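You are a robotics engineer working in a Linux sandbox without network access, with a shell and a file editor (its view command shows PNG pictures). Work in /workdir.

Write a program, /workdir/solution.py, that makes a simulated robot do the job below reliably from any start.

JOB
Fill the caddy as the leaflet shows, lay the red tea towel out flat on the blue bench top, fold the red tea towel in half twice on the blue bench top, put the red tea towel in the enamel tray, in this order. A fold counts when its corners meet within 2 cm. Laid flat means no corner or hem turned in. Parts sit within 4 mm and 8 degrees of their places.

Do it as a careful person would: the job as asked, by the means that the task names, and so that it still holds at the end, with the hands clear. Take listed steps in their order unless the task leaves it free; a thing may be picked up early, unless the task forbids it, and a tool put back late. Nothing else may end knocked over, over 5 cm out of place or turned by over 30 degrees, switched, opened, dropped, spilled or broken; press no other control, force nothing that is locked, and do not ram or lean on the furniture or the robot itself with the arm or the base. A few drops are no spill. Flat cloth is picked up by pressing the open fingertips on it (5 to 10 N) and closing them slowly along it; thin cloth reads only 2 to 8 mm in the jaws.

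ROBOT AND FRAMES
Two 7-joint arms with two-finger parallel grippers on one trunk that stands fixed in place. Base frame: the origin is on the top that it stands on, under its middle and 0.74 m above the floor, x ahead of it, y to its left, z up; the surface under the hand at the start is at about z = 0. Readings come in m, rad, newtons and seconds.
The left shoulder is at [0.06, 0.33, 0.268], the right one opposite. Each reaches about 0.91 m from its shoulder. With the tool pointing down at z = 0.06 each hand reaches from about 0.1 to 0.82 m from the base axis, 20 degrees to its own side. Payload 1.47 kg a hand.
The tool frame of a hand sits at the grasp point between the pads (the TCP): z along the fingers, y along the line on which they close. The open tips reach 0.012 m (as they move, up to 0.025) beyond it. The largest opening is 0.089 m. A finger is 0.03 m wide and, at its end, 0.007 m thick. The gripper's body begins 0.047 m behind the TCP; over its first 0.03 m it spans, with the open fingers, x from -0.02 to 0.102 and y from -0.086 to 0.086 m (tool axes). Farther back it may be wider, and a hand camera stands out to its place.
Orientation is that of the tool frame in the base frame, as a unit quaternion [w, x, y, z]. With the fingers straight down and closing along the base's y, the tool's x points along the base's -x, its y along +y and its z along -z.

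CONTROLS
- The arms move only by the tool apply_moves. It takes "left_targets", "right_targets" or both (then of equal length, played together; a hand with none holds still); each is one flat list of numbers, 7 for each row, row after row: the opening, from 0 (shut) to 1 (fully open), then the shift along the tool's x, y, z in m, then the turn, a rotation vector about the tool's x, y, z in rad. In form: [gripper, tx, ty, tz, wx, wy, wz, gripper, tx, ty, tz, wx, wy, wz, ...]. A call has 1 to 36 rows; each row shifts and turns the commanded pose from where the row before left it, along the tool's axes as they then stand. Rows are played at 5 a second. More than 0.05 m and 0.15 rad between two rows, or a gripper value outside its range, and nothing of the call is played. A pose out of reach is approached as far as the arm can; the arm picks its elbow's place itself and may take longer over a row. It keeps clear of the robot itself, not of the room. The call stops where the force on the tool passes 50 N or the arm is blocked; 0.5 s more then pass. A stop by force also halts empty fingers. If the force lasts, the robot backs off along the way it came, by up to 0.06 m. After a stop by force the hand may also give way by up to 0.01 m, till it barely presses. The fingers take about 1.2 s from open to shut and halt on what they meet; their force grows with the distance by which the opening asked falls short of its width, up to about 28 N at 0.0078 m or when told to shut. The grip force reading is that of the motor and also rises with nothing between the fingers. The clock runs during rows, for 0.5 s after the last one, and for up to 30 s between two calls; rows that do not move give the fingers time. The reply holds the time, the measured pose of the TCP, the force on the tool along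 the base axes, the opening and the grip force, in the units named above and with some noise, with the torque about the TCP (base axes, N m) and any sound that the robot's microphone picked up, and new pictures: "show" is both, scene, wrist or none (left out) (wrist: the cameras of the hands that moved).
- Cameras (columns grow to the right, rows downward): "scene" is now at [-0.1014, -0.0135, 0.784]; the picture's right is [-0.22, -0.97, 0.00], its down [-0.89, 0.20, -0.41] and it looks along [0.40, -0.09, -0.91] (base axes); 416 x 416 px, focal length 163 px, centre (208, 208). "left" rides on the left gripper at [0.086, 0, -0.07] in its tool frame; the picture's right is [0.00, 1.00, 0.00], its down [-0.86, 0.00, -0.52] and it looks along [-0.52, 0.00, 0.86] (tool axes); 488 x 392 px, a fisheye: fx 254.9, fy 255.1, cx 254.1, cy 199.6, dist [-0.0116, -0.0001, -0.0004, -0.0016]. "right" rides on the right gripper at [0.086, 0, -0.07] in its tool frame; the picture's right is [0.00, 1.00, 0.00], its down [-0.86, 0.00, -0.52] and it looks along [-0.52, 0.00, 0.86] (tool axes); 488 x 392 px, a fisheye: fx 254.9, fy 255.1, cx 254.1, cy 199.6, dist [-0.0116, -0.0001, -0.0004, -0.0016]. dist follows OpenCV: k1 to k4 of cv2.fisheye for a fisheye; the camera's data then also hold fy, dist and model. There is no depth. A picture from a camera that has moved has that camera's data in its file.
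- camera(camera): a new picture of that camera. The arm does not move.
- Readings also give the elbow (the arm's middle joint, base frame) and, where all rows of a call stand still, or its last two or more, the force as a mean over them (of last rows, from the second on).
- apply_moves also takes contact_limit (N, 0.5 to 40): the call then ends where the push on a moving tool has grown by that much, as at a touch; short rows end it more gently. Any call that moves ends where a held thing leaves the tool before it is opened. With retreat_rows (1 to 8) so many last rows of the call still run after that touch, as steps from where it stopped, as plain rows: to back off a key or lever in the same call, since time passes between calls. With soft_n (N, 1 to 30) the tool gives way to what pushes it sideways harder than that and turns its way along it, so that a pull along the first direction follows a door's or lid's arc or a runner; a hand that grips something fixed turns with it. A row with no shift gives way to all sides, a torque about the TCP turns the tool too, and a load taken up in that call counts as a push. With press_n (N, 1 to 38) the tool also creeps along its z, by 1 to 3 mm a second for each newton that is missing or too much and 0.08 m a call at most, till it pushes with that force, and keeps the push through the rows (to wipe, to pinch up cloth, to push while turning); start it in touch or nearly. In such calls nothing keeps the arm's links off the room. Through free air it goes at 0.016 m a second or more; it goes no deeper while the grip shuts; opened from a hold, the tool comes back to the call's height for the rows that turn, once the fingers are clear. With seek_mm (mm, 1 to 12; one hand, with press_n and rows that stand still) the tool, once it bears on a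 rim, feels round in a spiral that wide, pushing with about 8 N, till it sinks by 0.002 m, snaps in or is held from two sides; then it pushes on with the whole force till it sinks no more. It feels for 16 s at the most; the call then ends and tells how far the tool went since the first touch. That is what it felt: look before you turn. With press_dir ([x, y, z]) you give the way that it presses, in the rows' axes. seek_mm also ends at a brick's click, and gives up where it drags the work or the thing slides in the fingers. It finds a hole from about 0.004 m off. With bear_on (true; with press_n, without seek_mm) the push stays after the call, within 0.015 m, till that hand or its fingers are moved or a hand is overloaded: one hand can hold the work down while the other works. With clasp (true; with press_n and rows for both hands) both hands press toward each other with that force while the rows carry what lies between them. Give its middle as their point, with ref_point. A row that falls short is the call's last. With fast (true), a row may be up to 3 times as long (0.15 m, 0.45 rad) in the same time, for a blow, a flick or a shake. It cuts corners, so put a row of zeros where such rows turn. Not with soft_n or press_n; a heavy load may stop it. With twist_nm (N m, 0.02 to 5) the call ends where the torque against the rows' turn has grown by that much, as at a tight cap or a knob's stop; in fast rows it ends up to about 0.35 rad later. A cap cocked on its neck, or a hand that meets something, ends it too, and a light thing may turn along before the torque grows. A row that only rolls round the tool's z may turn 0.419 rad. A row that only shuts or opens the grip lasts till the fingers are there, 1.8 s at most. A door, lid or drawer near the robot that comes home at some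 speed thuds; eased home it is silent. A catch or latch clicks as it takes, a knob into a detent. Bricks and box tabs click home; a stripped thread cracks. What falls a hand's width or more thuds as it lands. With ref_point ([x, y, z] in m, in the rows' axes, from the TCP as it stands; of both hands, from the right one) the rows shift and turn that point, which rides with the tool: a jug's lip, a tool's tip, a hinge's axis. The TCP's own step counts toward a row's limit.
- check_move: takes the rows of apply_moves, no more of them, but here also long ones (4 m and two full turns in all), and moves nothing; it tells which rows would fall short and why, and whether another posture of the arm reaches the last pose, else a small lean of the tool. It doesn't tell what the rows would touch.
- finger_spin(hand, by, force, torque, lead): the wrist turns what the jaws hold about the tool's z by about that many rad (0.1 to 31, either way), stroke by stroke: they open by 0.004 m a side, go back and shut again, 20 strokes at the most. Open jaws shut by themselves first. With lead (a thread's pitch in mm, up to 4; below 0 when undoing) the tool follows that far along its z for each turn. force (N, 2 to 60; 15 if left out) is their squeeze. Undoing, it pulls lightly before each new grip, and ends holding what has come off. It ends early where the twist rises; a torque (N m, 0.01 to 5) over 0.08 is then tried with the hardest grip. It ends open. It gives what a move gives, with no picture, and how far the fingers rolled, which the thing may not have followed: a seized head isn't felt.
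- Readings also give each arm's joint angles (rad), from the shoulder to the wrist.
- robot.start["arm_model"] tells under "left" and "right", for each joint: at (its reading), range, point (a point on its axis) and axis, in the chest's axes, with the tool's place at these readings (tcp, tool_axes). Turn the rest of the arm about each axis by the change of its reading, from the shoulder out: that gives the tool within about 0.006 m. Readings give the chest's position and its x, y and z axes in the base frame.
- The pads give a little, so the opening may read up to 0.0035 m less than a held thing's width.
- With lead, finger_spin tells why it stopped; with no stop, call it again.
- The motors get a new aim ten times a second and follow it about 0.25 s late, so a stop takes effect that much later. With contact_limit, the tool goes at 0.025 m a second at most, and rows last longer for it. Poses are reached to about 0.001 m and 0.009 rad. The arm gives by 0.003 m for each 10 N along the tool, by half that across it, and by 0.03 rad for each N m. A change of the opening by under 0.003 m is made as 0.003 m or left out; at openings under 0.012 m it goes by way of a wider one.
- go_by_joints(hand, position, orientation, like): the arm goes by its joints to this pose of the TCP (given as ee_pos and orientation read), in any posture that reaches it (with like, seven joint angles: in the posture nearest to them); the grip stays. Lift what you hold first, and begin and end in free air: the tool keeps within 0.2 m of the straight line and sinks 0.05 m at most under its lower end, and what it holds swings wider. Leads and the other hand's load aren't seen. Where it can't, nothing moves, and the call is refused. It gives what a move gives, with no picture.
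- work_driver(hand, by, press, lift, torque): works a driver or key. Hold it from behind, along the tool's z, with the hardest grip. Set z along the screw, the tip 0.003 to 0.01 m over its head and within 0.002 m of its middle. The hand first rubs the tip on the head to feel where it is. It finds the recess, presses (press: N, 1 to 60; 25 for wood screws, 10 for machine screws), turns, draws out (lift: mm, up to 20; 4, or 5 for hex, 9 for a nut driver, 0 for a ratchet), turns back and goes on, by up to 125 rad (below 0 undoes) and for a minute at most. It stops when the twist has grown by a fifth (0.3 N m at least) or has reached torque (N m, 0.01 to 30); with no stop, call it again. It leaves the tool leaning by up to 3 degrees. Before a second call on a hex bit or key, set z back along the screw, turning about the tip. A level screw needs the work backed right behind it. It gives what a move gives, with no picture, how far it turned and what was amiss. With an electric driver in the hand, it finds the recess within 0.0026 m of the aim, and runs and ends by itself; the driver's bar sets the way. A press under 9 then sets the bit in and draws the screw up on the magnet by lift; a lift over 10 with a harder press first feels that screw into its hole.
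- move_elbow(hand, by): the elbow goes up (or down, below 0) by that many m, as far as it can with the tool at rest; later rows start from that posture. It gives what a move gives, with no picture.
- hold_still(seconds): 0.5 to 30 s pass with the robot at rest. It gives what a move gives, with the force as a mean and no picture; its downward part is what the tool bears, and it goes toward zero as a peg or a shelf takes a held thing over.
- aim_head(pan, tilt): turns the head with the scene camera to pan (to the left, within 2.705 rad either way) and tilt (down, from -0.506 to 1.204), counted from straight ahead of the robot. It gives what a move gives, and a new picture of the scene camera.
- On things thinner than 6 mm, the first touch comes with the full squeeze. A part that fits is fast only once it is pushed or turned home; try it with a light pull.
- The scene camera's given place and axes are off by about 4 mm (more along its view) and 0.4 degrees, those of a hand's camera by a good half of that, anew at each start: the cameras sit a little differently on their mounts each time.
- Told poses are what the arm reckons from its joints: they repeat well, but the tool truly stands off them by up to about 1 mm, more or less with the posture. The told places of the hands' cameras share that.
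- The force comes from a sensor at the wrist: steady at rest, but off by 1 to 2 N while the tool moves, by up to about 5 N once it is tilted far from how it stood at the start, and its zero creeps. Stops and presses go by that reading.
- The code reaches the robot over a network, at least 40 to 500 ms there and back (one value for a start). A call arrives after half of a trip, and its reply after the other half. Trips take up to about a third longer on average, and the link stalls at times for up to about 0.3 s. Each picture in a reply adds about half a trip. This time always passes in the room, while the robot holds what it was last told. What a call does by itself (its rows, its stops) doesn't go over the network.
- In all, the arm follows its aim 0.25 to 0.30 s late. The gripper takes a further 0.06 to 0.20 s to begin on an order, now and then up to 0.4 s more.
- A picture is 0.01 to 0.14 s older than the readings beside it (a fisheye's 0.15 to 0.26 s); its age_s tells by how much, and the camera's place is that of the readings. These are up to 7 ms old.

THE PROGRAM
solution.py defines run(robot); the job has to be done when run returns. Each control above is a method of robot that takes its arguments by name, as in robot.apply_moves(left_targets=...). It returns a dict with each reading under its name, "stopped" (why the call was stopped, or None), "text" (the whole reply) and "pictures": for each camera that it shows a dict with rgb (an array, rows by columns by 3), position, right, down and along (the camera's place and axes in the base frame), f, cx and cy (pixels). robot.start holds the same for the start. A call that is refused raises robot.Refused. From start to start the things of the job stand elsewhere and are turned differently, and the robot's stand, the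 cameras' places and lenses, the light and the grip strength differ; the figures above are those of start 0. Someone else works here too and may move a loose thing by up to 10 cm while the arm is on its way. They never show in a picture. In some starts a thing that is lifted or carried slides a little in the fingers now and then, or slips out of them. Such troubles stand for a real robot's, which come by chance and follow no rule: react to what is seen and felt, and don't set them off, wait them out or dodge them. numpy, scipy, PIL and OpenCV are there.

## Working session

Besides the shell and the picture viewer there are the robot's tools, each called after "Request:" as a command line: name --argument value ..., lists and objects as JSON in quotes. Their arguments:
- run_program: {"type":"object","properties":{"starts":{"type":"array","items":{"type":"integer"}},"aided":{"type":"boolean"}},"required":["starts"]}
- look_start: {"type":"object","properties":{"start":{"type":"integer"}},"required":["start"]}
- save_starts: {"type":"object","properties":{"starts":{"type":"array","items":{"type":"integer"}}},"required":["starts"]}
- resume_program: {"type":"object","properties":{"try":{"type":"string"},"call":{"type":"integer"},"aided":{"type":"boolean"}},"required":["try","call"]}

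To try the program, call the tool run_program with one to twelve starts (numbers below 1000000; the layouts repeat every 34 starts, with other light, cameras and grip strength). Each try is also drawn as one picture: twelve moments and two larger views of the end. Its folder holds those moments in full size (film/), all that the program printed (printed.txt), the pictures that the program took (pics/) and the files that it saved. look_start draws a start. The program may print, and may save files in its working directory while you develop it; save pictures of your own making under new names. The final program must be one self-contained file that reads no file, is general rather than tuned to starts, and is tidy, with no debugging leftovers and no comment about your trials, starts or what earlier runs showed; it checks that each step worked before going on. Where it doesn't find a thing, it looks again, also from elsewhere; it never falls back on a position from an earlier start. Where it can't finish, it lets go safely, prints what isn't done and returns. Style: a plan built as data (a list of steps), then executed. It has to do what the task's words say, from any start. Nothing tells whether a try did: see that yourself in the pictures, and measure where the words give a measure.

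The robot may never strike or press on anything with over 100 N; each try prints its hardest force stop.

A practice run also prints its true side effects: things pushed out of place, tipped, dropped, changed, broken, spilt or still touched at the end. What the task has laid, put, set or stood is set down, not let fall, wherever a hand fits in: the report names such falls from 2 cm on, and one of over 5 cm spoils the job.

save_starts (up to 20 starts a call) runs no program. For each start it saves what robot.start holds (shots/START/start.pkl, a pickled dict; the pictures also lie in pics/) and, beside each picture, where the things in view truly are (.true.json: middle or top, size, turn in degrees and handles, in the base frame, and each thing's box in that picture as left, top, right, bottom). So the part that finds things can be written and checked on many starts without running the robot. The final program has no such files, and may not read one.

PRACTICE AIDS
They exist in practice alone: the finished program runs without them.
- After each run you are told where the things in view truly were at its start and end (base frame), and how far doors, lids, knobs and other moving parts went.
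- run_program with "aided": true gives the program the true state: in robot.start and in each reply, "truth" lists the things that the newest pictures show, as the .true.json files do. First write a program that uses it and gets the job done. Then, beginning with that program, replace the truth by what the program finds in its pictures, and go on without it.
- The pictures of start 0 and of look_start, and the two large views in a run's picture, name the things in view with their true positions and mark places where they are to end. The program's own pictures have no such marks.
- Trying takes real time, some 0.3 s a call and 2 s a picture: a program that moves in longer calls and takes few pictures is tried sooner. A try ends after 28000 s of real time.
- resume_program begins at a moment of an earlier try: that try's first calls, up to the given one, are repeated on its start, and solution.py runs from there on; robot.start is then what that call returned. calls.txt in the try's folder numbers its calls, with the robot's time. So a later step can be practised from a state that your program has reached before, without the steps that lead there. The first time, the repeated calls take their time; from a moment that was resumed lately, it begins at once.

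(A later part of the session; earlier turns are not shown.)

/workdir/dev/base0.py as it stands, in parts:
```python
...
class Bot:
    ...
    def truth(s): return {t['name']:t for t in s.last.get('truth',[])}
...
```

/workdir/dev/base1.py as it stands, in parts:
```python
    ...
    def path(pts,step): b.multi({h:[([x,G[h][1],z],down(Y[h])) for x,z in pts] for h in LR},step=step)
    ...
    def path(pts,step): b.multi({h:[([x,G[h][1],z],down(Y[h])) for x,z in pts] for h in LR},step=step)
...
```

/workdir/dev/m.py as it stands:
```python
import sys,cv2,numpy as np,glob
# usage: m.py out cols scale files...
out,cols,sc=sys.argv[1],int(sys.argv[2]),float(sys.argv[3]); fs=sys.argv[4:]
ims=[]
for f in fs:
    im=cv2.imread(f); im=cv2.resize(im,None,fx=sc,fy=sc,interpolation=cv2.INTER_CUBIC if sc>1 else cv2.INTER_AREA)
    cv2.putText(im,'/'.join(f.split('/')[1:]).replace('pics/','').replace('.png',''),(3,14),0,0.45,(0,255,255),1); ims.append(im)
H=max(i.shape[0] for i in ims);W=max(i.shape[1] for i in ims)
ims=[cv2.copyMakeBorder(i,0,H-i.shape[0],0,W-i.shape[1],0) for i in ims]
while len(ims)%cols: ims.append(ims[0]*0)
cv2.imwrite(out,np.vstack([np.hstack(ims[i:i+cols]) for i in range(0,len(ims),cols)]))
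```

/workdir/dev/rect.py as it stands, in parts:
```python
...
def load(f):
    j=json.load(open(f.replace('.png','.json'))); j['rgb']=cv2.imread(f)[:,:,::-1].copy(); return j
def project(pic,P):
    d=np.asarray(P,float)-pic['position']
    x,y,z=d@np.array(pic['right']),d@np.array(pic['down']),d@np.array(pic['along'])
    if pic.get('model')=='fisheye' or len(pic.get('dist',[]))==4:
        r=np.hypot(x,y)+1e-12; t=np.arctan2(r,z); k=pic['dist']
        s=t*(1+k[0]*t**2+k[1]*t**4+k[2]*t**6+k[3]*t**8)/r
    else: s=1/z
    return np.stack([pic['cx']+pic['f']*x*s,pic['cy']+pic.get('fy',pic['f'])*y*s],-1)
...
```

```bash
cd /workdir; ls -d runs/* | tail -13; ls runs/057*/pics; cat runs/057*/log.txt; python3 dev/m.py dev/v.png 4 0.9 $(ls runs/057*/pics/*.png | grep -v /000_)
```

```text
runs/056_start29
runs/057_start0
runs/057_start1
runs/057_start10
runs/057_start11
runs/057_start2
runs/057_start3
runs/057_start4
runs/057_start5
runs/057_start6
runs/057_start7
runs/057_start8
runs/057_start9
runs/057_start0/pics:
000_left.json
000_left.png
000_right.json
000_right.png
000_scene.json
000_scene.png
004_left.json
004_left.png
006_right.json
006_right.png
009_right.json
009_right.png
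011_right.json
011_right.png
014_right.json
014_right.png
016_right.json
016_right.png
019_right.json
019_right.png

runs/057_start1/pics:
000_left.json
000_left.png
000_right.json
000_right.png
000_scene.json
000_scene.png
004_left.json
004_left.png
006_right.json
006_right.png
009_right.json
009_right.png
011_right.json
011_right.png
014_right.json
014_right.png
016_right.json
016_right.png
019_right.json
019_right.png

runs/057_start10/pics:
000_left.json
000_left.png
000_right.json
000_right.png
000_scene.json
000_scene.png
004_left.json
004_left.png
006_right.json
006_right.png
009_right.json
009_right.png
011_right.json
011_right.png
014_right.json
014_right.png
016_right.json
016_right.png
019_right.json
019_right.png

runs/057_start11/pics:
000_left.json
000_left.png
000_right.json
000_right.png
000_scene.json
000_scene.png
004_left.json
004_left.png
006_right.json
006_right.png
009_right.json
009_right.png
011_right.json
011_right.png
014_right.json
014_right.png
017_right.json
017_right.png
019_right.json
019_right.png

runs/057_start2/pics:
000_left.json
000_left.png
000_right.json
000_right.png
000_scene.json
000_scene.png
004_left.json
004_left.png
006_right.json
006_right.png
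009_right.json
009_right.png
011_right.json
011_right.png
014_right.json
014_right.png
016_right.json
016_right.png
019_right.json
019_right.png

runs/057_start3/pics:
000_left.json
000_left.png
000_right.json
000_right.png
000_scene.json
000_scene.png
004_left.json
004_left.png
006_right.json
006_right.png
009_right.json
009_right.png
012_right.json
012_right.png
014_right.json
014_right.png
017_right.json
017_right.png
019_right.json
019_right.png

runs/057_start4/pics:
000_left.json
000_left.png
000_right.json
000_right.png
000_scene.json
000_scene.png
004_left.json
004_left.png
006_right.json
006_right.png
009_right.json
009_right.png
011_right.json
011_right.png
014_right.json
014_right.png
016_right.json
016_right.png
019_right.json
019_right.png

runs/057_start5/pics:
000_left.json
000_left.png
000_right.json
000_right.png
000_scene.json
000_scene.png
003_left.json
003_left.png
006_right.json
006_right.png
009_right.json
009_right.png
011_right.json
011_right.png
014_right.json
014_right.png
016_right.json
016_right.png
019_right.json
019_right.png

runs/057_start6/pics:
000_left.json
000_left.png
000_right.json
000_right.png
000_scene.json
000_scene.png
003_left.json
003_left.png
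006_right.json
006_right.png
008_right.json
008_right.png
011_right.json
011_right.png
013_right.json
013_right.png
016_right.json
016_right.png
018_right.json
018_right.png

runs/057_start7/pics:
000_left.json
000_left.png
000_right.json
000_right.png
000_scene.json
000_scene.png
003_left.json
003_left.png
006_right.json
006_right.png
009_right.json
009_right.png
011_right.json
011_right.png
014_right.json
014_right.png
016_right.json
016_right.png
019_right.json
019_right.png

runs/057_start8/pics:
000_left.json
000_left.png
000_right.json
000_right.png
000_scene.json
000_scene.png
003_left.json
003_left.png
006_right.json
006_right.png
009_right.json
009_right.png
011_right.json
011_right.png
014_right.json
014_right.png
016_right.json
016_right.png
019_right.json
019_right.png

runs/057_start9/pics:
000_left.json
000_left.png
000_right.json
000_right.png
000_scene.json
000_scene.png
003_left.json
003_left.png
006_right.json
006_right.png
008_right.json
008_right.png
011_right.json
011_right.png
013_right.json
013_right.png
016_right.json
016_right.png
018_right.json
018_right.png
  right at [0.0683, -0.7302, 0.3794] F [-0.5, -0.1, -0.5] w 0.0888 0.0 t 1.0 elb [ 0.05 -0.31  0.57]
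J travel t5 left [0.35 0.05 0.3 ] j [ 41 -14   3 120   1  74  23] elb [0.04 0.34 0.56] side -0.00
  towel [[0.385, -0.255, 0.002], [0.136, -0.082, 0.004], [0.298, -0.318, 0.002], [0.483, -0.504, 0.004]] 0.72 0.025
J travel t9 right [ 0.36 -0.63  0.36] j [-43 -10  -2 106  -1  84 -44] elb [ 0.06 -0.33  0.57] side -0.00
  towel [[0.385, -0.255, 0.002], [0.136, -0.082, 0.004], [0.298, -0.318, 0.002], [0.483, -0.504, 0.004]] 0.72 0.025
J travel t12 right [ 0.33 -0.72  0.33] j [-49  -1  -6 101   0  80  35] elb [ 0.09 -0.37  0.56] side -0.00
  towel [[0.385, -0.255, 0.002], [0.136, -0.082, 0.004], [0.298, -0.318, 0.002], [0.483, -0.504, 0.004]] 0.72 0.025
J travel t16 right [ 0.33 -0.54  0.33] j [ -34  -27   -3  126   -1   81 -127] elb [-0.01 -0.28  0.55] side -0.01
  towel [[0.385, -0.255, 0.002], [0.136, -0.082, 0.004], [0.298, -0.318, 0.002], [0.483, -0.504, 0.004]] 0.72 0.025
J travel t18 right [ 0.46 -0.67  0.2 ] j [-39  12  -2 107   0  61 -41] elb [ 0.15 -0.4   0.54] side 0.00
  towel [[0.385, -0.255, 0.002], [0.136, -0.082, 0.004], [0.298, -0.318, 0.002], [0.483, -0.504, 0.004]] 0.72 0.025
J travel t21 right [ 0.25 -0.68  0.26] j [ 45  -3 -92 112 -24  90 -41] elb [ 0.08 -0.38  0.56] side -0.00
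  towel [[0.385, -0.255, 0.002], [0.136, -0.082, 0.004], [0.298, -0.318, 0.002], [0.483, -0.504, 0.004]] 0.72 0.025
J travel t24 right [ 0.38 -0.28  0.3 ] j [  8 -31   0 133   0  77   8] elb [-0.04 -0.34  0.55] side 0.00
  towel [[0.385, -0.255, 0.002], [0.136, -0.082, 0.004], [0.298, -0.318, 0.002], [0.483, -0.504, 0.004]] 0.72 0.025
  right at [0.0685, -0.7304, 0.3808] F [-0.4, 0.2, 0.6] w 0.0888 0.1 t 1.1 elb [ 0.06 -0.31  0.57]
J travel t5 left [0.35 0.05 0.3 ] j [ 42 -15   2 120   0  74  24] elb [0.04 0.34 0.57] side -0.00
  towel [[0.489, -0.208, 0.002], [0.234, -0.043, 0.004], [0.405, -0.273, 0.002], [0.593, -0.454, 0.004]] 0.72 0.025
J travel t9 right [ 0.36 -0.63  0.36] j [-45 -10   0 106   0  84 -45] elb [ 0.06 -0.33  0.57] side 0.00
  towel [[0.489, -0.208, 0.002], [0.234, -0.043, 0.004], [0.405, -0.273, 0.002], [0.593, -0.454, 0.004]] 0.72 0.025
J travel t12 right [ 0.33 -0.72  0.33] j [-51  -1  -4 101   0  80  35] elb [ 0.09 -0.37  0.56] side -0.00
  towel [[0.489, -0.208, 0.002], [0.234, -0.043, 0.004], [0.405, -0.273, 0.002], [0.593, -0.454, 0.004]] 0.72 0.025
J travel t16 right [ 0.33 -0.54  0.33] j [ -34  -27   -3  125   -1   81 -126] elb [-0.01 -0.28  0.55] side -0.01
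  towel [[0.489, -0.208, 0.002], [0.234, -0.043, 0.004], [0.405, -0.273, 0.002], [0.593, -0.454, 0.004]] 0.72 0.025
J travel t19 right [ 0.48 -0.58  0.2 ] j [-33   4   2 117   0  59 -31] elb [ 0.12 -0.37  0.56] side -0.00
  towel [[0.489, -0.208, 0.002], [0.234, -0.043, 0.004], [0.405, -0.273, 0.002], [0.593, -0.454, 0.004]] 0.72 0.025
J travel t22 right [ 0.25 -0.68  0.26] j [ 47  -3 -94 112 -24  90 -41] elb [ 0.08 -0.38  0.56] side -0.00
  towel [[0.489, -0.208, 0.002], [0.234, -0.043, 0.004], [0.405, -0.273, 0.002], [0.593, -0.454, 0.004]] 0.72 0.025
J travel t25 right [ 0.38 -0.28  0.3 ] j [  9 -30   0 133   0  77   9] elb [-0.04 -0.34  0.55] side 0.00
  towel [[0.489, -0.208, 0.002], [0.234, -0.043, 0.004], [0.405, -0.273, 0.002], [0.593, -0.454, 0.004]] 0.72 0.025
  right at [0.0681, -0.7298, 0.3796] F [0.1, 0.1, -0.3] w 0.0888 0.1 t 1.2 elb [ 0.06 -0.31  0.57]
J travel t5 left [0.35 0.05 0.3 ] j [ 40 -15   3 120   1  74  23] elb [0.04 0.34 0.57] side -0.00
  towel [[0.425, -0.248, 0.002], [0.171, -0.084, 0.004], [0.341, -0.314, 0.002], [0.531, -0.494, 0.004]] 0.72 0.025
J travel t9 right [ 0.36 -0.63  0.36] j [-45 -10   0 106   0  84 -45] elb [ 0.06 -0.33  0.57] side 0.00
  towel [[0.425, -0.248, 0.002], [0.171, -0.084, 0.004], [0.341, -0.314, 0.002], [0.531, -0.494, 0.004]] 0.72 0.025
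J travel t11 right [ 0.33 -0.72  0.33] j [-52  -1  -4 102   0  80  35] elb [ 0.09 -0.37  0.56] side -0.00
  towel [[0.425, -0.248, 0.002], [0.171, -0.084, 0.004], [0.341, -0.314, 0.002], [0.531, -0.494, 0.004]] 0.72 0.025
J travel t15 right [ 0.33 -0.54  0.33] j [ -35  -27   -2  125   -1   81 -127] elb [-0.01 -0.28  0.55] side -0.01
  towel [[0.425, -0.248, 0.002], [0.171, -0.084, 0.004], [0.341, -0.314, 0.002], [0.531, -0.494, 0.004]] 0.72 0.025
J travel t18 right [ 0.47 -0.66  0.2 ] j [-39  11   1 108   0  61 -39] elb [ 0.14 -0.4   0.55] side -0.00
  towel [[0.425, -0.248, 0.002], [0.171, -0.084, 0.004], [0.341, -0.314, 0.002], [0.531, -0.494, 0.004]] 0.72 0.025
J travel t20 right [ 0.25 -0.68  0.26] j [ 44  -3 -91 112 -25  90 -41] elb [ 0.08 -0.38  0.56] side -0.00
  towel [[0.425, -0.248, 0.002], [0.171, -0.084, 0.004], [0.341, -0.314, 0.002], [0.531, -0.494, 0.004]] 0.72 0.025
J travel t23 right [ 0.38 -0.28  0.3 ] j [  9 -30   0 133   0  77   9] elb [-0.04 -0.35  0.55] side 0.00
  towel [[0.425, -0.248, 0.002], [0.171, -0.084, 0.004], [0.341, -0.314, 0.002], [0.531, -0.494, 0.004]] 0.72 0.025
  right at [0.0682, -0.7303, 0.3807] F [-0.1, 0.2, -0.1] w 0.0887 0.1 t 1.4 elb [ 0.06 -0.31  0.57]
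J travel t6 left [0.35 0.05 0.3 ] j [ 44 -15   0 120   0  74  24] elb [0.04 0.35 0.57] side 0.00
  towel [[0.436, -0.199, 0.002], [0.18, -0.036, 0.004], [0.352, -0.265, 0.002], [0.543, -0.443, 0.004]] 0.72 0.025
J travel t10 right [ 0.36 -0.63  0.36] j [-45 -10   1 106   0  84 -45] elb [ 0.06 -0.33  0.57] side 0.00
  towel [[0.436, -0.199, 0.002], [0.18, -0.036, 0.004], [0.352, -0.265, 0.002], [0.543, -0.443, 0.004]] 0.72 0.025
J travel t13 right [ 0.33 -0.72  0.33] j [-52  -1  -3 101   0  80  35] elb [ 0.09 -0.37  0.56] side -0.00
  towel [[0.436, -0.199, 0.002], [0.18, -0.036, 0.004], [0.352, -0.265, 0.002], [0.543, -0.443, 0.004]] 0.72 0.025
J travel t18 right [ 0.33 -0.54  0.33] j [ -35  -27   -2  126   -1   81 -127] elb [-0.01 -0.28  0.55] side -0.01
  towel [[0.436, -0.199, 0.002], [0.18, -0.036, 0.004], [0.352, -0.265, 0.002], [0.543, -0.443, 0.004]] 0.72 0.025
J travel t22 right [ 0.47 -0.64  0.2 ] j [-39  10   2 110   0  61 -37] elb [ 0.14 -0.39  0.55] side -0.00
  towel [[0.436, -0.199, 0.002], [0.18, -0.036, 0.004], [0.352, -0.265, 0.002], [0.543, -0.443, 0.004]] 0.72 0.025
J travel t25 right [ 0.25 -0.68  0.26] j [ 45  -3 -92 112 -25  90 -41] elb [ 0.08 -0.38  0.56] side -0.00
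  towel [[0.436, -0.199, 0.002], [0.18, -0.036, 0.004], [0.352, -0.265, 0.002], [0.543, -0.443, 0.004]] 0.72 0.025
J travel t29 right [ 0.38 -0.28  0.3 ] j [  9 -30   0 133   0  77   9] elb [-0.04 -0.35  0.55] side 0.00
  towel [[0.436, -0.199, 0.002], [0.18, -0.036, 0.004], [0.352, -0.265, 0.002], [0.543, -0.443, 0.004]] 0.72 0.025
  right at [0.0684, -0.73, 0.3794] F [0.0, 0.1, 0.0] w 0.0888 0.0 t 1.3 elb [ 0.05 -0.31  0.56]
J travel t5 left [0.35 0.05 0.3 ] j [ 39 -15   4 121   1  74  23] elb [0.04 0.34 0.57] side -0.01
  towel [[0.39, -0.25, 0.002], [0.133, -0.088, 0.004], [0.307, -0.316, 0.002], [0.498, -0.494, 0.004]] 0.72 0.025
J travel t9 right [ 0.36 -0.63  0.36] j [-47 -10   1 106   0  84 -45] elb [ 0.06 -0.33  0.57] side 0.00
  towel [[0.39, -0.25, 0.002], [0.133, -0.088, 0.004], [0.307, -0.316, 0.002], [0.498, -0.494, 0.004]] 0.72 0.025
J travel t12 right [ 0.33 -0.72  0.33] j [-53  -1  -2 101   0  80  35] elb [ 0.09 -0.37  0.56] side 0.00
  towel [[0.39, -0.25, 0.002], [0.133, -0.088, 0.004], [0.307, -0.316, 0.002], [0.498, -0.494, 0.004]] 0.72 0.025
J travel t16 right [ 0.33 -0.54  0.33] j [ -35  -27   -2  126   -1   81 -127] elb [-0.01 -0.28  0.55] side -0.01
  towel [[0.39, -0.25, 0.002], [0.133, -0.088, 0.004], [0.307, -0.316, 0.002], [0.498, -0.494, 0.004]] 0.72 0.025
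J travel t19 right [ 0.44 -0.63  0.2 ] j [-41   5   3 116   0  59 -38] elb [ 0.12 -0.38  0.56] side -0.00
  towel [[0.39, -0.25, 0.002], [0.133, -0.088, 0.004], [0.307, -0.316, 0.002], [0.498, -0.494, 0.004]] 0.72 0.025
J travel t22 right [ 0.25 -0.68  0.26] j [ 45  -4 -92 112 -25  90 -41] elb [ 0.08 -0.38  0.56] side -0.00
  towel [[0.39, -0.25, 0.002], [0.133, -0.088, 0.004], [0.307, -0.316, 0.002], [0.498, -0.494, 0.004]] 0.72 0.025
J travel t25 right [ 0.38 -0.28  0.3 ] j [  8 -30   0 133   0  77   9] elb [-0.04 -0.35  0.55] side 0.00
  towel [[0.39, -0.25, 0.002], [0.133, -0.088, 0.004], [0.307, -0.316, 0.002], [0.498, -0.494, 0.004]] 0.72 0.025
  right at [0.0683, -0.7304, 0.3793] F [-0.4, 0.2, 0.2] w 0.0889 0.1 t 1.0 elb [ 0.05 -0.31  0.56]
J travel t5 left [0.35 0.05 0.3 ] j [ 42 -15   2 120   0  74  24] elb [0.04 0.34 0.56] side -0.00
  towel [[0.404, -0.256, 0.002], [0.152, -0.087, 0.004], [0.318, -0.319, 0.002], [0.505, -0.503, 0.004]] 0.72 0.024
J travel t10 right [ 0.36 -0.63  0.36] j [-43 -10  -2 106  -1  84 -44] elb [ 0.06 -0.33  0.57] side -0.00
  towel [[0.404, -0.256, 0.002], [0.152, -0.087, 0.004], [0.318, -0.319, 0.002], [0.505, -0.503, 0.004]] 0.72 0.024
J travel t13 right [ 0.33 -0.72  0.33] j [-50  -1  -6 101   0  80  35] elb [ 0.09 -0.37  0.56] side -0.00
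  towel [[0.404, -0.256, 0.002], [0.152, -0.087, 0.004], [0.318, -0.319, 0.002], [0.505, -0.503, 0.004]] 0.72 0.024
J travel t18 right [ 0.33 -0.54  0.33] j [ -36  -27   -2  126   -1   81 -127] elb [-0.01 -0.28  0.55] side -0.01
  towel [[0.404, -0.256, 0.002], [0.152, -0.087, 0.004], [0.318, -0.319, 0.002], [0.505, -0.503, 0.004]] 0.72 0.024
J travel t22 right [ 0.47 -0.65  0.2 ] j [-40  11   1 108   0  61 -38] elb [ 0.14 -0.4   0.55] side -0.00
  towel [[0.404, -0.256, 0.002], [0.152, -0.087, 0.004], [0.318, -0.319, 0.002], [0.505, -0.503, 0.004]] 0.72 0.024
J travel t25 right [ 0.25 -0.68  0.26] j [ 44  -3 -91 112 -24  90 -41] elb [ 0.08 -0.38  0.56] side -0.00
  towel [[0.404, -0.256, 0.002], [0.152, -0.087, 0.004], [0.318, -0.319, 0.002], [0.505, -0.503, 0.004]] 0.72 0.024
J travel t29 right [ 0.38 -0.28  0.3 ] j [  8 -31   0 133   0  77   8] elb [-0.04 -0.34  0.55] side 0.00
  towel [[0.404, -0.256, 0.002], [0.152, -0.087, 0.004], [0.318, -0.319, 0.002], [0.505, -0.503, 0.004]] 0.72 0.024
  right at [0.0688, -0.73, 0.3798] F [-0.3, 0.4, 0.3] w 0.0889 0.2 t 1.2 elb [ 0.05 -0.31  0.57]
J travel t5 left [0.35 0.05 0.3 ] j [ 40 -15   3 120   1  74  23] elb [0.04 0.34 0.56] side -0.00
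  towel [[0.476, -0.266, 0.002], [0.228, -0.09, 0.004], [0.388, -0.327, 0.002], [0.569, -0.516, 0.004]] 0.72 0.024
J travel t9 right [ 0.36 -0.63  0.36] j [-47 -10   2 106   0  84 -45] elb [ 0.06 -0.33  0.57] side 0.00
  towel [[0.476, -0.266, 0.002], [0.228, -0.09, 0.004], [0.388, -0.327, 0.002], [0.569, -0.516, 0.004]] 0.72 0.024
J travel t12 right [ 0.33 -0.72  0.33] j [-54  -1  -2 101   0  80  35] elb [ 0.09 -0.37  0.56] side -0.00
  towel [[0.476, -0.266, 0.002], [0.228, -0.09, 0.004], [0.388, -0.327, 0.002], [0.569, -0.516, 0.004]] 0.72 0.024
J travel t16 right [ 0.33 -0.54  0.33] j [ -35  -27   -2  126   -1   81 -127] elb [-0.01 -0.28  0.55] side -0.01
  towel [[0.476, -0.266, 0.002], [0.228, -0.09, 0.004], [0.388, -0.327, 0.002], [0.569, -0.516, 0.004]] 0.72 0.024
J travel t18 right [ 0.45 -0.68  0.2 ] j [-40  11  -1 108   0  61 -41] elb [ 0.14 -0.4   0.55] side 0.00
  towel [[0.476, -0.266, 0.002], [0.228, -0.09, 0.004], [0.388, -0.327, 0.002], [0.569, -0.516, 0.004]] 0.72 0.024
J travel t21 right [ 0.25 -0.68  0.26] j [ 44  -3 -91 112 -25  90 -41] elb [ 0.08 -0.38  0.56] side -0.00
  towel [[0.476, -0.266, 0.002], [0.228, -0.09, 0.004], [0.388, -0.327, 0.002], [0.569, -0.516, 0.004]] 0.72 0.024
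J travel t24 right [ 0.38 -0.28  0.3 ] j [  9 -30   0 133   0  77   9] elb [-0.04 -0.34  0.55] side 0.00
  towel [[0.476, -0.266, 0.002], [0.228, -0.09, 0.004], [0.388, -0.327, 0.002], [0.569, -0.516, 0.004]] 0.72 0.024
  right at [0.0692, -0.7297, 0.3794] F [0.0, 0.1, -0.2] w 0.0888 0.1 t 1.0 elb [ 0.06 -0.31  0.56]
J travel t5 left [0.35 0.05 0.3 ] j [ 39 -15   4 121   1  74  23] elb [0.04 0.34 0.56] side -0.01
  towel [[0.445, -0.219, 0.002], [0.19, -0.054, 0.004], [0.361, -0.283, 0.002], [0.551, -0.463, 0.004]] 0.72 0.024
J travel t8 right [ 0.36 -0.63  0.36] j [-45 -10   0 106   0  84 -45] elb [ 0.06 -0.33  0.57] side -0.00
  towel [[0.445, -0.219, 0.002], [0.19, -0.054, 0.004], [0.361, -0.283, 0.002], [0.551, -0.463, 0.004]] 0.72 0.024
J travel t11 right [ 0.33 -0.72  0.33] j [-52  -1  -4 101   0  80  35] elb [ 0.09 -0.37  0.56] side -0.00
  towel [[0.445, -0.219, 0.002], [0.19, -0.054, 0.004], [0.361, -0.283, 0.002], [0.551, -0.463, 0.004]] 0.72 0.024
J travel t15 right [ 0.33 -0.54  0.33] j [ -35  -27   -2  126   -1   81 -127] elb [-0.01 -0.28  0.55] side -0.01
  towel [[0.445, -0.219, 0.002], [0.19, -0.054, 0.004], [0.361, -0.283, 0.002], [0.551, -0.463, 0.004]] 0.72 0.024
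J travel t17 right [ 0.45 -0.7   0.2 ] j [-41  14  -3 103   1  62 -44] elb [ 0.15 -0.41  0.54] side 0.00
  towel [[0.445, -0.219, 0.002], [0.19, -0.054, 0.004], [0.361, -0.283, 0.002], [0.551, -0.463, 0.004]] 0.72 0.024
J travel t20 right [ 0.25 -0.68  0.26] j [ 43  -3 -90 112 -25  90 -41] elb [ 0.08 -0.38  0.56] side -0.00
  towel [[0.445, -0.219, 0.002], [0.19, -0.054, 0.004], [0.361, -0.283, 0.002], [0.551, -0.463, 0.004]] 0.72 0.024
J travel t23 right [ 0.38 -0.28  0.3 ] j [  9 -31   0 133   0  77   9] elb [-0.04 -0.34  0.55] side 0.00
  towel [[0.445, -0.219, 0.002], [0.19, -0.054, 0.004], [0.361, -0.283, 0.002], [0.551, -0.463, 0.004]] 0.72 0.024
  right at [0.0688, -0.7304, 0.3796] F [-0.1, 0.2, 0.1] w 0.0888 0.1 t 1.0 elb [ 0.06 -0.31  0.56]
J travel t5 left [0.35 0.05 0.3 ] j [ 43 -15   1 120   0  74  24] elb [0.04 0.35 0.57] side -0.00
  towel [[0.471, -0.161, 0.002], [0.216, 0.004, 0.004], [0.387, -0.227, 0.002], [0.575, -0.407, 0.003]] 0.72 0.025
J travel t8 right [ 0.36 -0.63  0.36] j [-44 -10  -1 107   0  84 -45] elb [ 0.06 -0.33  0.57] side -0.00
  towel [[0.471, -0.161, 0.002], [0.216, 0.004, 0.004], [0.387, -0.227, 0.002], [0.575, -0.407, 0.003]] 0.72 0.025
J travel t11 right [ 0.33 -0.72  0.33] j [-51  -1  -5 101   0  80  35] elb [ 0.09 -0.37  0.56] side 0.00
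  towel [[0.471, -0.161, 0.002], [0.216, 0.004, 0.004], [0.387, -0.227, 0.002], [0.575, -0.407, 0.003]] 0.72 0.025
J travel t15 right [ 0.33 -0.54  0.33] j [ -36  -27   -2  126   -1   81 -127] elb [-0.01 -0.28  0.55] side -0.01
  towel [[0.471, -0.161, 0.002], [0.216, 0.004, 0.004], [0.387, -0.227, 0.002], [0.575, -0.407, 0.003]] 0.72 0.025
J travel t18 right [ 0.45 -0.56  0.2 ] j [-33  -1   2 123   0  58 -31] elb [ 0.1  -0.35  0.56] side -0.00
  towel [[0.471, -0.161, 0.002], [0.216, 0.004, 0.004], [0.387, -0.227, 0.002], [0.575, -0.407, 0.003]] 0.72 0.025
J travel t20 right [ 0.25 -0.68  0.26] j [ 47  -3 -93 112 -24  90 -41] elb [ 0.08 -0.38  0.56] side -0.00
  towel [[0.471, -0.161, 0.002], [0.216, 0.004, 0.004], [0.387, -0.227, 0.002], [0.575, -0.407, 0.003]] 0.72 0.025
J travel t23 right [ 0.38 -0.28  0.3 ] j [  9 -31   0 133   0  77   9] elb [-0.04 -0.34  0.55] side 0.00
  towel [[0.471, -0.161, 0.002], [0.216, 0.004, 0.004], [0.387, -0.227, 0.002], [0.575, -0.407, 0.003]] 0.72 0.025
  right at [0.0684, -0.7301, 0.3799] F [-0.3, -0.2, -0.2] w 0.0888 0.0 t 1.0 elb [ 0.05 -0.31  0.57]
J travel t5 left [0.35 0.05 0.3 ] j [ 42 -15   2 120   0  74  23] elb [0.04 0.34 0.56] side -0.00
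  towel [[0.404, -0.261, 0.002], [0.143, -0.106, 0.004], [0.321, -0.329, 0.002], [0.518, -0.502, 0.004]] 0.72 0.024
J travel t9 right [ 0.36 -0.63  0.36] j [-43 -10  -2 106   0  84 -45] elb [ 0.06 -0.33  0.57] side -0.00
  towel [[0.404, -0.261, 0.002], [0.143, -0.106, 0.004], [0.321, -0.329, 0.002], [0.518, -0.502, 0.004]] 0.72 0.024
J travel t11 right [ 0.33 -0.72  0.33] j [-50  -1  -6 101   0  80  35] elb [ 0.09 -0.37  0.56] side -0.00
  towel [[0.404, -0.261, 0.002], [0.143, -0.106, 0.004], [0.321, -0.329, 0.002], [0.518, -0.502, 0.004]] 0.72 0.024
J travel t16 right [ 0.33 -0.54  0.33] j [ -35  -27   -2  126   -1   81 -127] elb [-0.01 -0.28  0.55] side -0.01
  towel [[0.404, -0.261, 0.002], [0.143, -0.106, 0.004], [0.321, -0.329, 0.002], [0.518, -0.502, 0.004]] 0.72 0.024
J travel t18 right [ 0.4  -0.64  0.2 ] j [-44   1   2 121   0  58 -42] elb [ 0.1  -0.37  0.56] side -0.00
  towel [[0.404, -0.261, 0.002], [0.143, -0.106, 0.004], [0.321, -0.329, 0.002], [0.518, -0.502, 0.004]] 0.72 0.024
J travel t21 right [ 0.25 -0.68  0.26] j [ 44  -3 -91 112 -24  90 -41] elb [ 0.08 -0.38  0.56] side -0.00
  towel [[0.404, -0.261, 0.002], [0.143, -0.106, 0.004], [0.321, -0.329, 0.002], [0.518, -0.502, 0.004]] 0.72 0.024
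J travel t24 right [ 0.38 -0.28  0.3 ] j [  8 -30   0 133   0  77   9] elb [-0.04 -0.35  0.55] side 0.00
  towel [[0.404, -0.261, 0.002], [0.143, -0.106, 0.004], [0.321, -0.329, 0.002], [0.518, -0.502, 0.004]] 0.72 0.024
  right at [0.068, -0.7301, 0.3805] F [0.0, -0.1, -0.4] w 0.0888 0.1 t 1.0 elb [ 0.06 -0.31  0.56]
J travel t5 left [0.35 0.05 0.3 ] j [ 41 -15   3 120   1  74  23] elb [0.04 0.34 0.56] side -0.00
  towel [[0.467, -0.195, 0.002], [0.21, -0.035, 0.004], [0.384, -0.262, 0.002], [0.575, -0.44, 0.004]] 0.72 0.025
J travel t9 right [ 0.36 -0.63  0.36] j [-45 -10   0 106   0  84 -45] elb [ 0.06 -0.33  0.57] side -0.00
  towel [[0.467, -0.195, 0.002], [0.21, -0.035, 0.004], [0.384, -0.262, 0.002], [0.575, -0.44, 0.004]] 0.72 0.025
J travel t11 right [ 0.33 -0.72  0.33] j [-52  -1  -4 101   0  80  35] elb [ 0.09 -0.37  0.56] side -0.00
  towel [[0.467, -0.195, 0.002], [0.21, -0.035, 0.004], [0.384, -0.262, 0.002], [0.575, -0.44, 0.004]] 0.72 0.025
J travel t15 right [ 0.33 -0.54  0.33] j [ -35  -27   -2  126   -1   81 -127] elb [-0.01 -0.28  0.55] side -0.01
  towel [[0.467, -0.195, 0.002], [0.21, -0.035, 0.004], [0.384, -0.262, 0.002], [0.575, -0.44, 0.004]] 0.72 0.025
J travel t18 right [ 0.46 -0.6   0.2 ] j [-36   3   2 118   0  59 -34] elb [ 0.12 -0.37  0.56] side -0.00
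  towel [[0.467, -0.195, 0.002], [0.21, -0.035, 0.004], [0.384, -0.262, 0.002], [0.575, -0.44, 0.004]] 0.72 0.025
J travel t21 right [ 0.25 -0.68  0.26] j [ 45  -3 -91 112 -25  90 -41] elb [ 0.08 -0.38  0.56] side -0.00
  towel [[0.467, -0.195, 0.002], [0.21, -0.035, 0.004], [0.384, -0.262, 0.002], [0.575, -0.44, 0.004]] 0.72 0.025
J travel t24 right [ 0.38 -0.28  0.3 ] j [  8 -31   1 133   0  77   9] elb [-0.04 -0.34  0.55] side 0.00
  towel [[0.467, -0.195, 0.002], [0.21, -0.035, 0.004], [0.384, -0.262, 0.002], [0.575, -0.44, 0.004]] 0.72 0.025
  right at [0.0681, -0.7304, 0.3804] F [-0.3, 0.0, 0.2] w 0.0887 0.1 t 0.8 elb [ 0.06 -0.31  0.57]
J travel t5 left [0.35 0.05 0.3 ] j [ 41 -15   3 120   1  74  23] elb [0.04 0.34 0.56] side -0.00
  towel [[0.475, -0.258, 0.002], [0.227, -0.085, 0.004], [0.389, -0.321, 0.002], [0.574, -0.506, 0.004]] 0.72 0.025
J travel t8 right [ 0.36 -0.63  0.36] j [-45 -10   0 106   0  84 -45] elb [ 0.06 -0.33  0.57] side 0.00
  towel [[0.475, -0.258, 0.002], [0.227, -0.085, 0.004], [0.389, -0.321, 0.002], [0.574, -0.506, 0.004]] 0.72 0.025
J travel t11 right [ 0.33 -0.72  0.33] j [-52  -1  -4 101   0  80  35] elb [ 0.09 -0.37  0.56] side -0.00
  towel [[0.475, -0.258, 0.002], [0.227, -0.085, 0.004], [0.389, -0.321, 0.002], [0.574, -0.506, 0.004]] 0.72 0.025
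J travel t15 right [ 0.33 -0.54  0.33] j [ -35  -27   -3  126   -1   81 -127] elb [-0.01 -0.28  0.55] side -0.01
  towel [[0.475, -0.258, 0.002], [0.227, -0.085, 0.004], [0.389, -0.321, 0.002], [0.574, -0.506, 0.004]] 0.72 0.025
J travel t18 right [ 0.48 -0.71  0.2 ] j [-39  19  -4  97   1  64 -43] elb [ 0.17 -0.42  0.53] side 0.00
  towel [[0.475, -0.258, 0.002], [0.227, -0.085, 0.004], [0.389, -0.321, 0.002], [0.574, -0.506, 0.004]] 0.72 0.025
J travel t20 right [ 0.25 -0.68  0.26] j [ 43  -3 -90 112 -24  90 -41] elb [ 0.08 -0.38  0.56] side -0.00
  towel [[0.475, -0.258, 0.002], [0.227, -0.085, 0.004], [0.389, -0.321, 0.002], [0.574, -0.506, 0.004]] 0.72 0.025
J travel t23 right [ 0.38 -0.28  0.3 ] j [  9 -31   0 133   0  77   9] elb [-0.04 -0.34  0.55] side 0.00
  towel [[0.475, -0.258, 0.002], [0.227, -0.085, 0.004], [0.389, -0.321, 0.002], [0.574, -0.506, 0.004]] 0.72 0.025
```

View /workdir/dev/v.png

```text
read_image /workdir/dev/v.png failed: ret.returncode=1, ret.stderr=b'convert: the picture is 1756x7413 pixels; each side may be at most 4096\n'
```

```bash
cd /workdir; python3 dev/m.py dev/v.png 3 1 $(ls runs/057_start0/pics/*.png | grep -v /000_ | tail -6); python3 - <<'EOF'
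import cv2,numpy as np,glob
ims=[]
for s in range(12):
    f=sorted(glob.glob(f'/workdir/runs/057_start{s}/pics/*right.png'))[-2]; im=cv2.imread(f)[0:260]; im=cv2.resize(im,None,fx=.8,fy=.8,interpolation=cv2.INTER_AREA); ims.append(im)
cv2.imwrite('/workdir/dev/v2.png',np.vstack([np.hstack(ims[i:i+4]) for i in range(0,12,4)]))
EOF
```

```text
(no output)
```

View /workdir/dev/v.png

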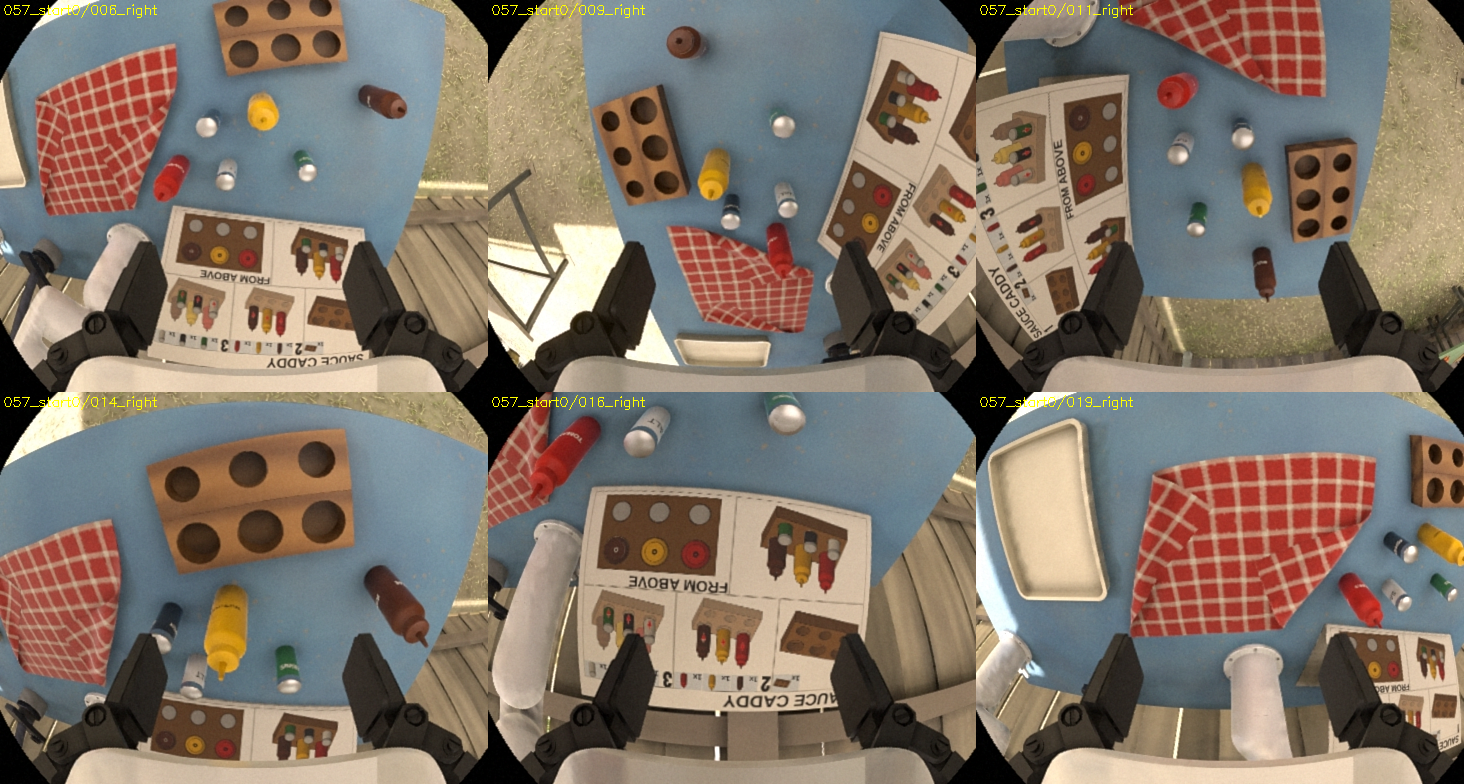

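View /workdir/dev/v2.png

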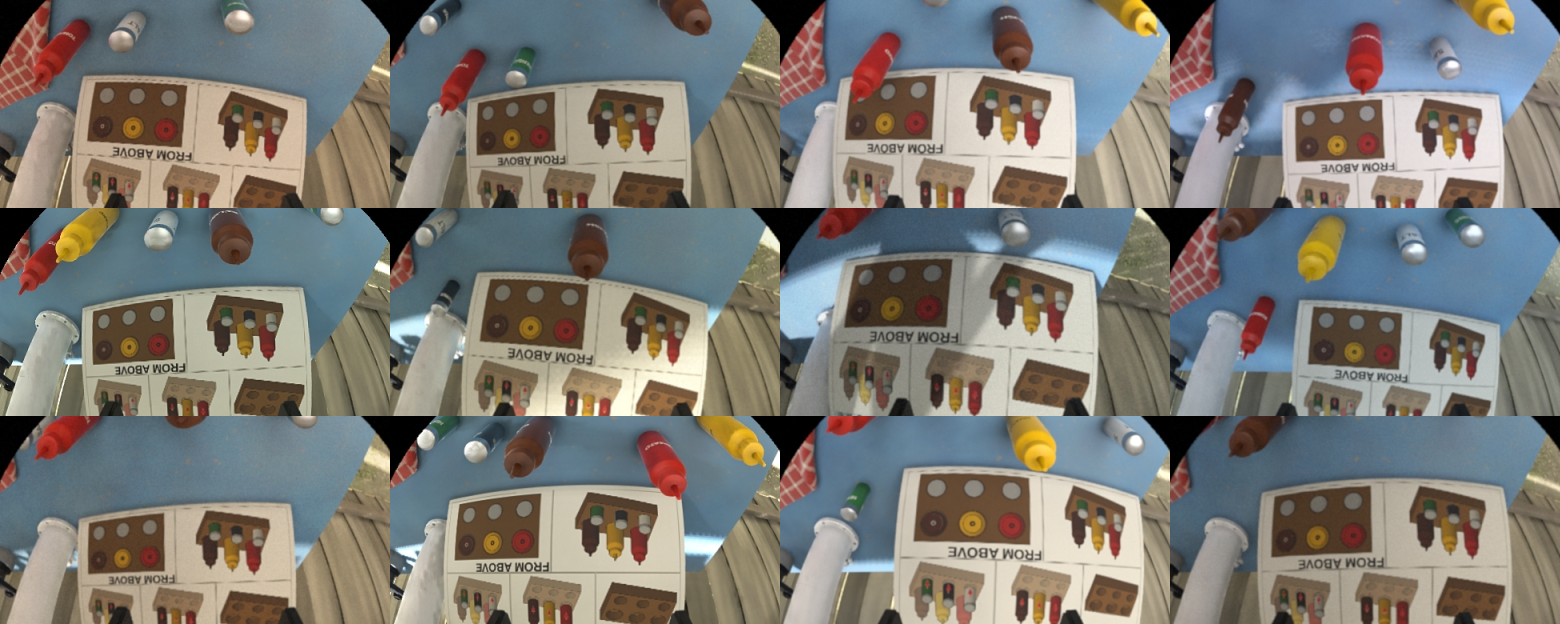

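```bash
cd /workdir; cat > dev/t1.py <<'EOF'
import sys,glob,pickle; sys.path.insert(0,'dev')
from rect import *
TR=pickle.load(open('dev/truth.pkl','rb')); ims=[]
for s in range(0,12,2):
    f=sorted(glob.glob(f'runs/057_start{s}/pics/*right.png'))[-3]; pic=load(f); k=TR[s]['sauce caddy']; a=np.radians(k['yaw'])
    U,V=np.meshgrid(np.arange(-.11,.11,.0004),np.arange(-.075,.075,.0004))
    u=np.array([np.cos(a),np.sin(a),0]); v=np.array([-np.sin(a),np.cos(a),0])
    P=np.array([*k['centre'][:2],0.034])-U[...,None]*u+V[...,None]*v
    uv=project(pic,P).astype(np.float32); im=cv2.remap(pic['rgb'],uv[...,0],uv[...,1],cv2.INTER_CUBIC)[:,:,::-1].copy()
    px=lambda x,y:(int((x+.11)/.0004*16),int((y+.075)/.0004*16))
    for x in(-.06,0,.06):
        cv2.circle(im,px(x,.028),int(.0235/.0004*16),(0,255,0),1,cv2.LINE_AA,4); cv2.circle(im,px(x,-.03),int(.0185/.0004*16),(0,255,0),1,cv2.LINE_AA,4)
    cv2.rectangle(im,px(-.094,-.06),px(.094,.06),(0,255,0),1,cv2.LINE_AA,4)
    ims.append(im)
cv2.imwrite('dev/v.png',np.vstack([np.hstack(ims[i:i+3]) for i in(0,3)]))
EOF
python3 dev/t1.py
```

```text
(no output)
```

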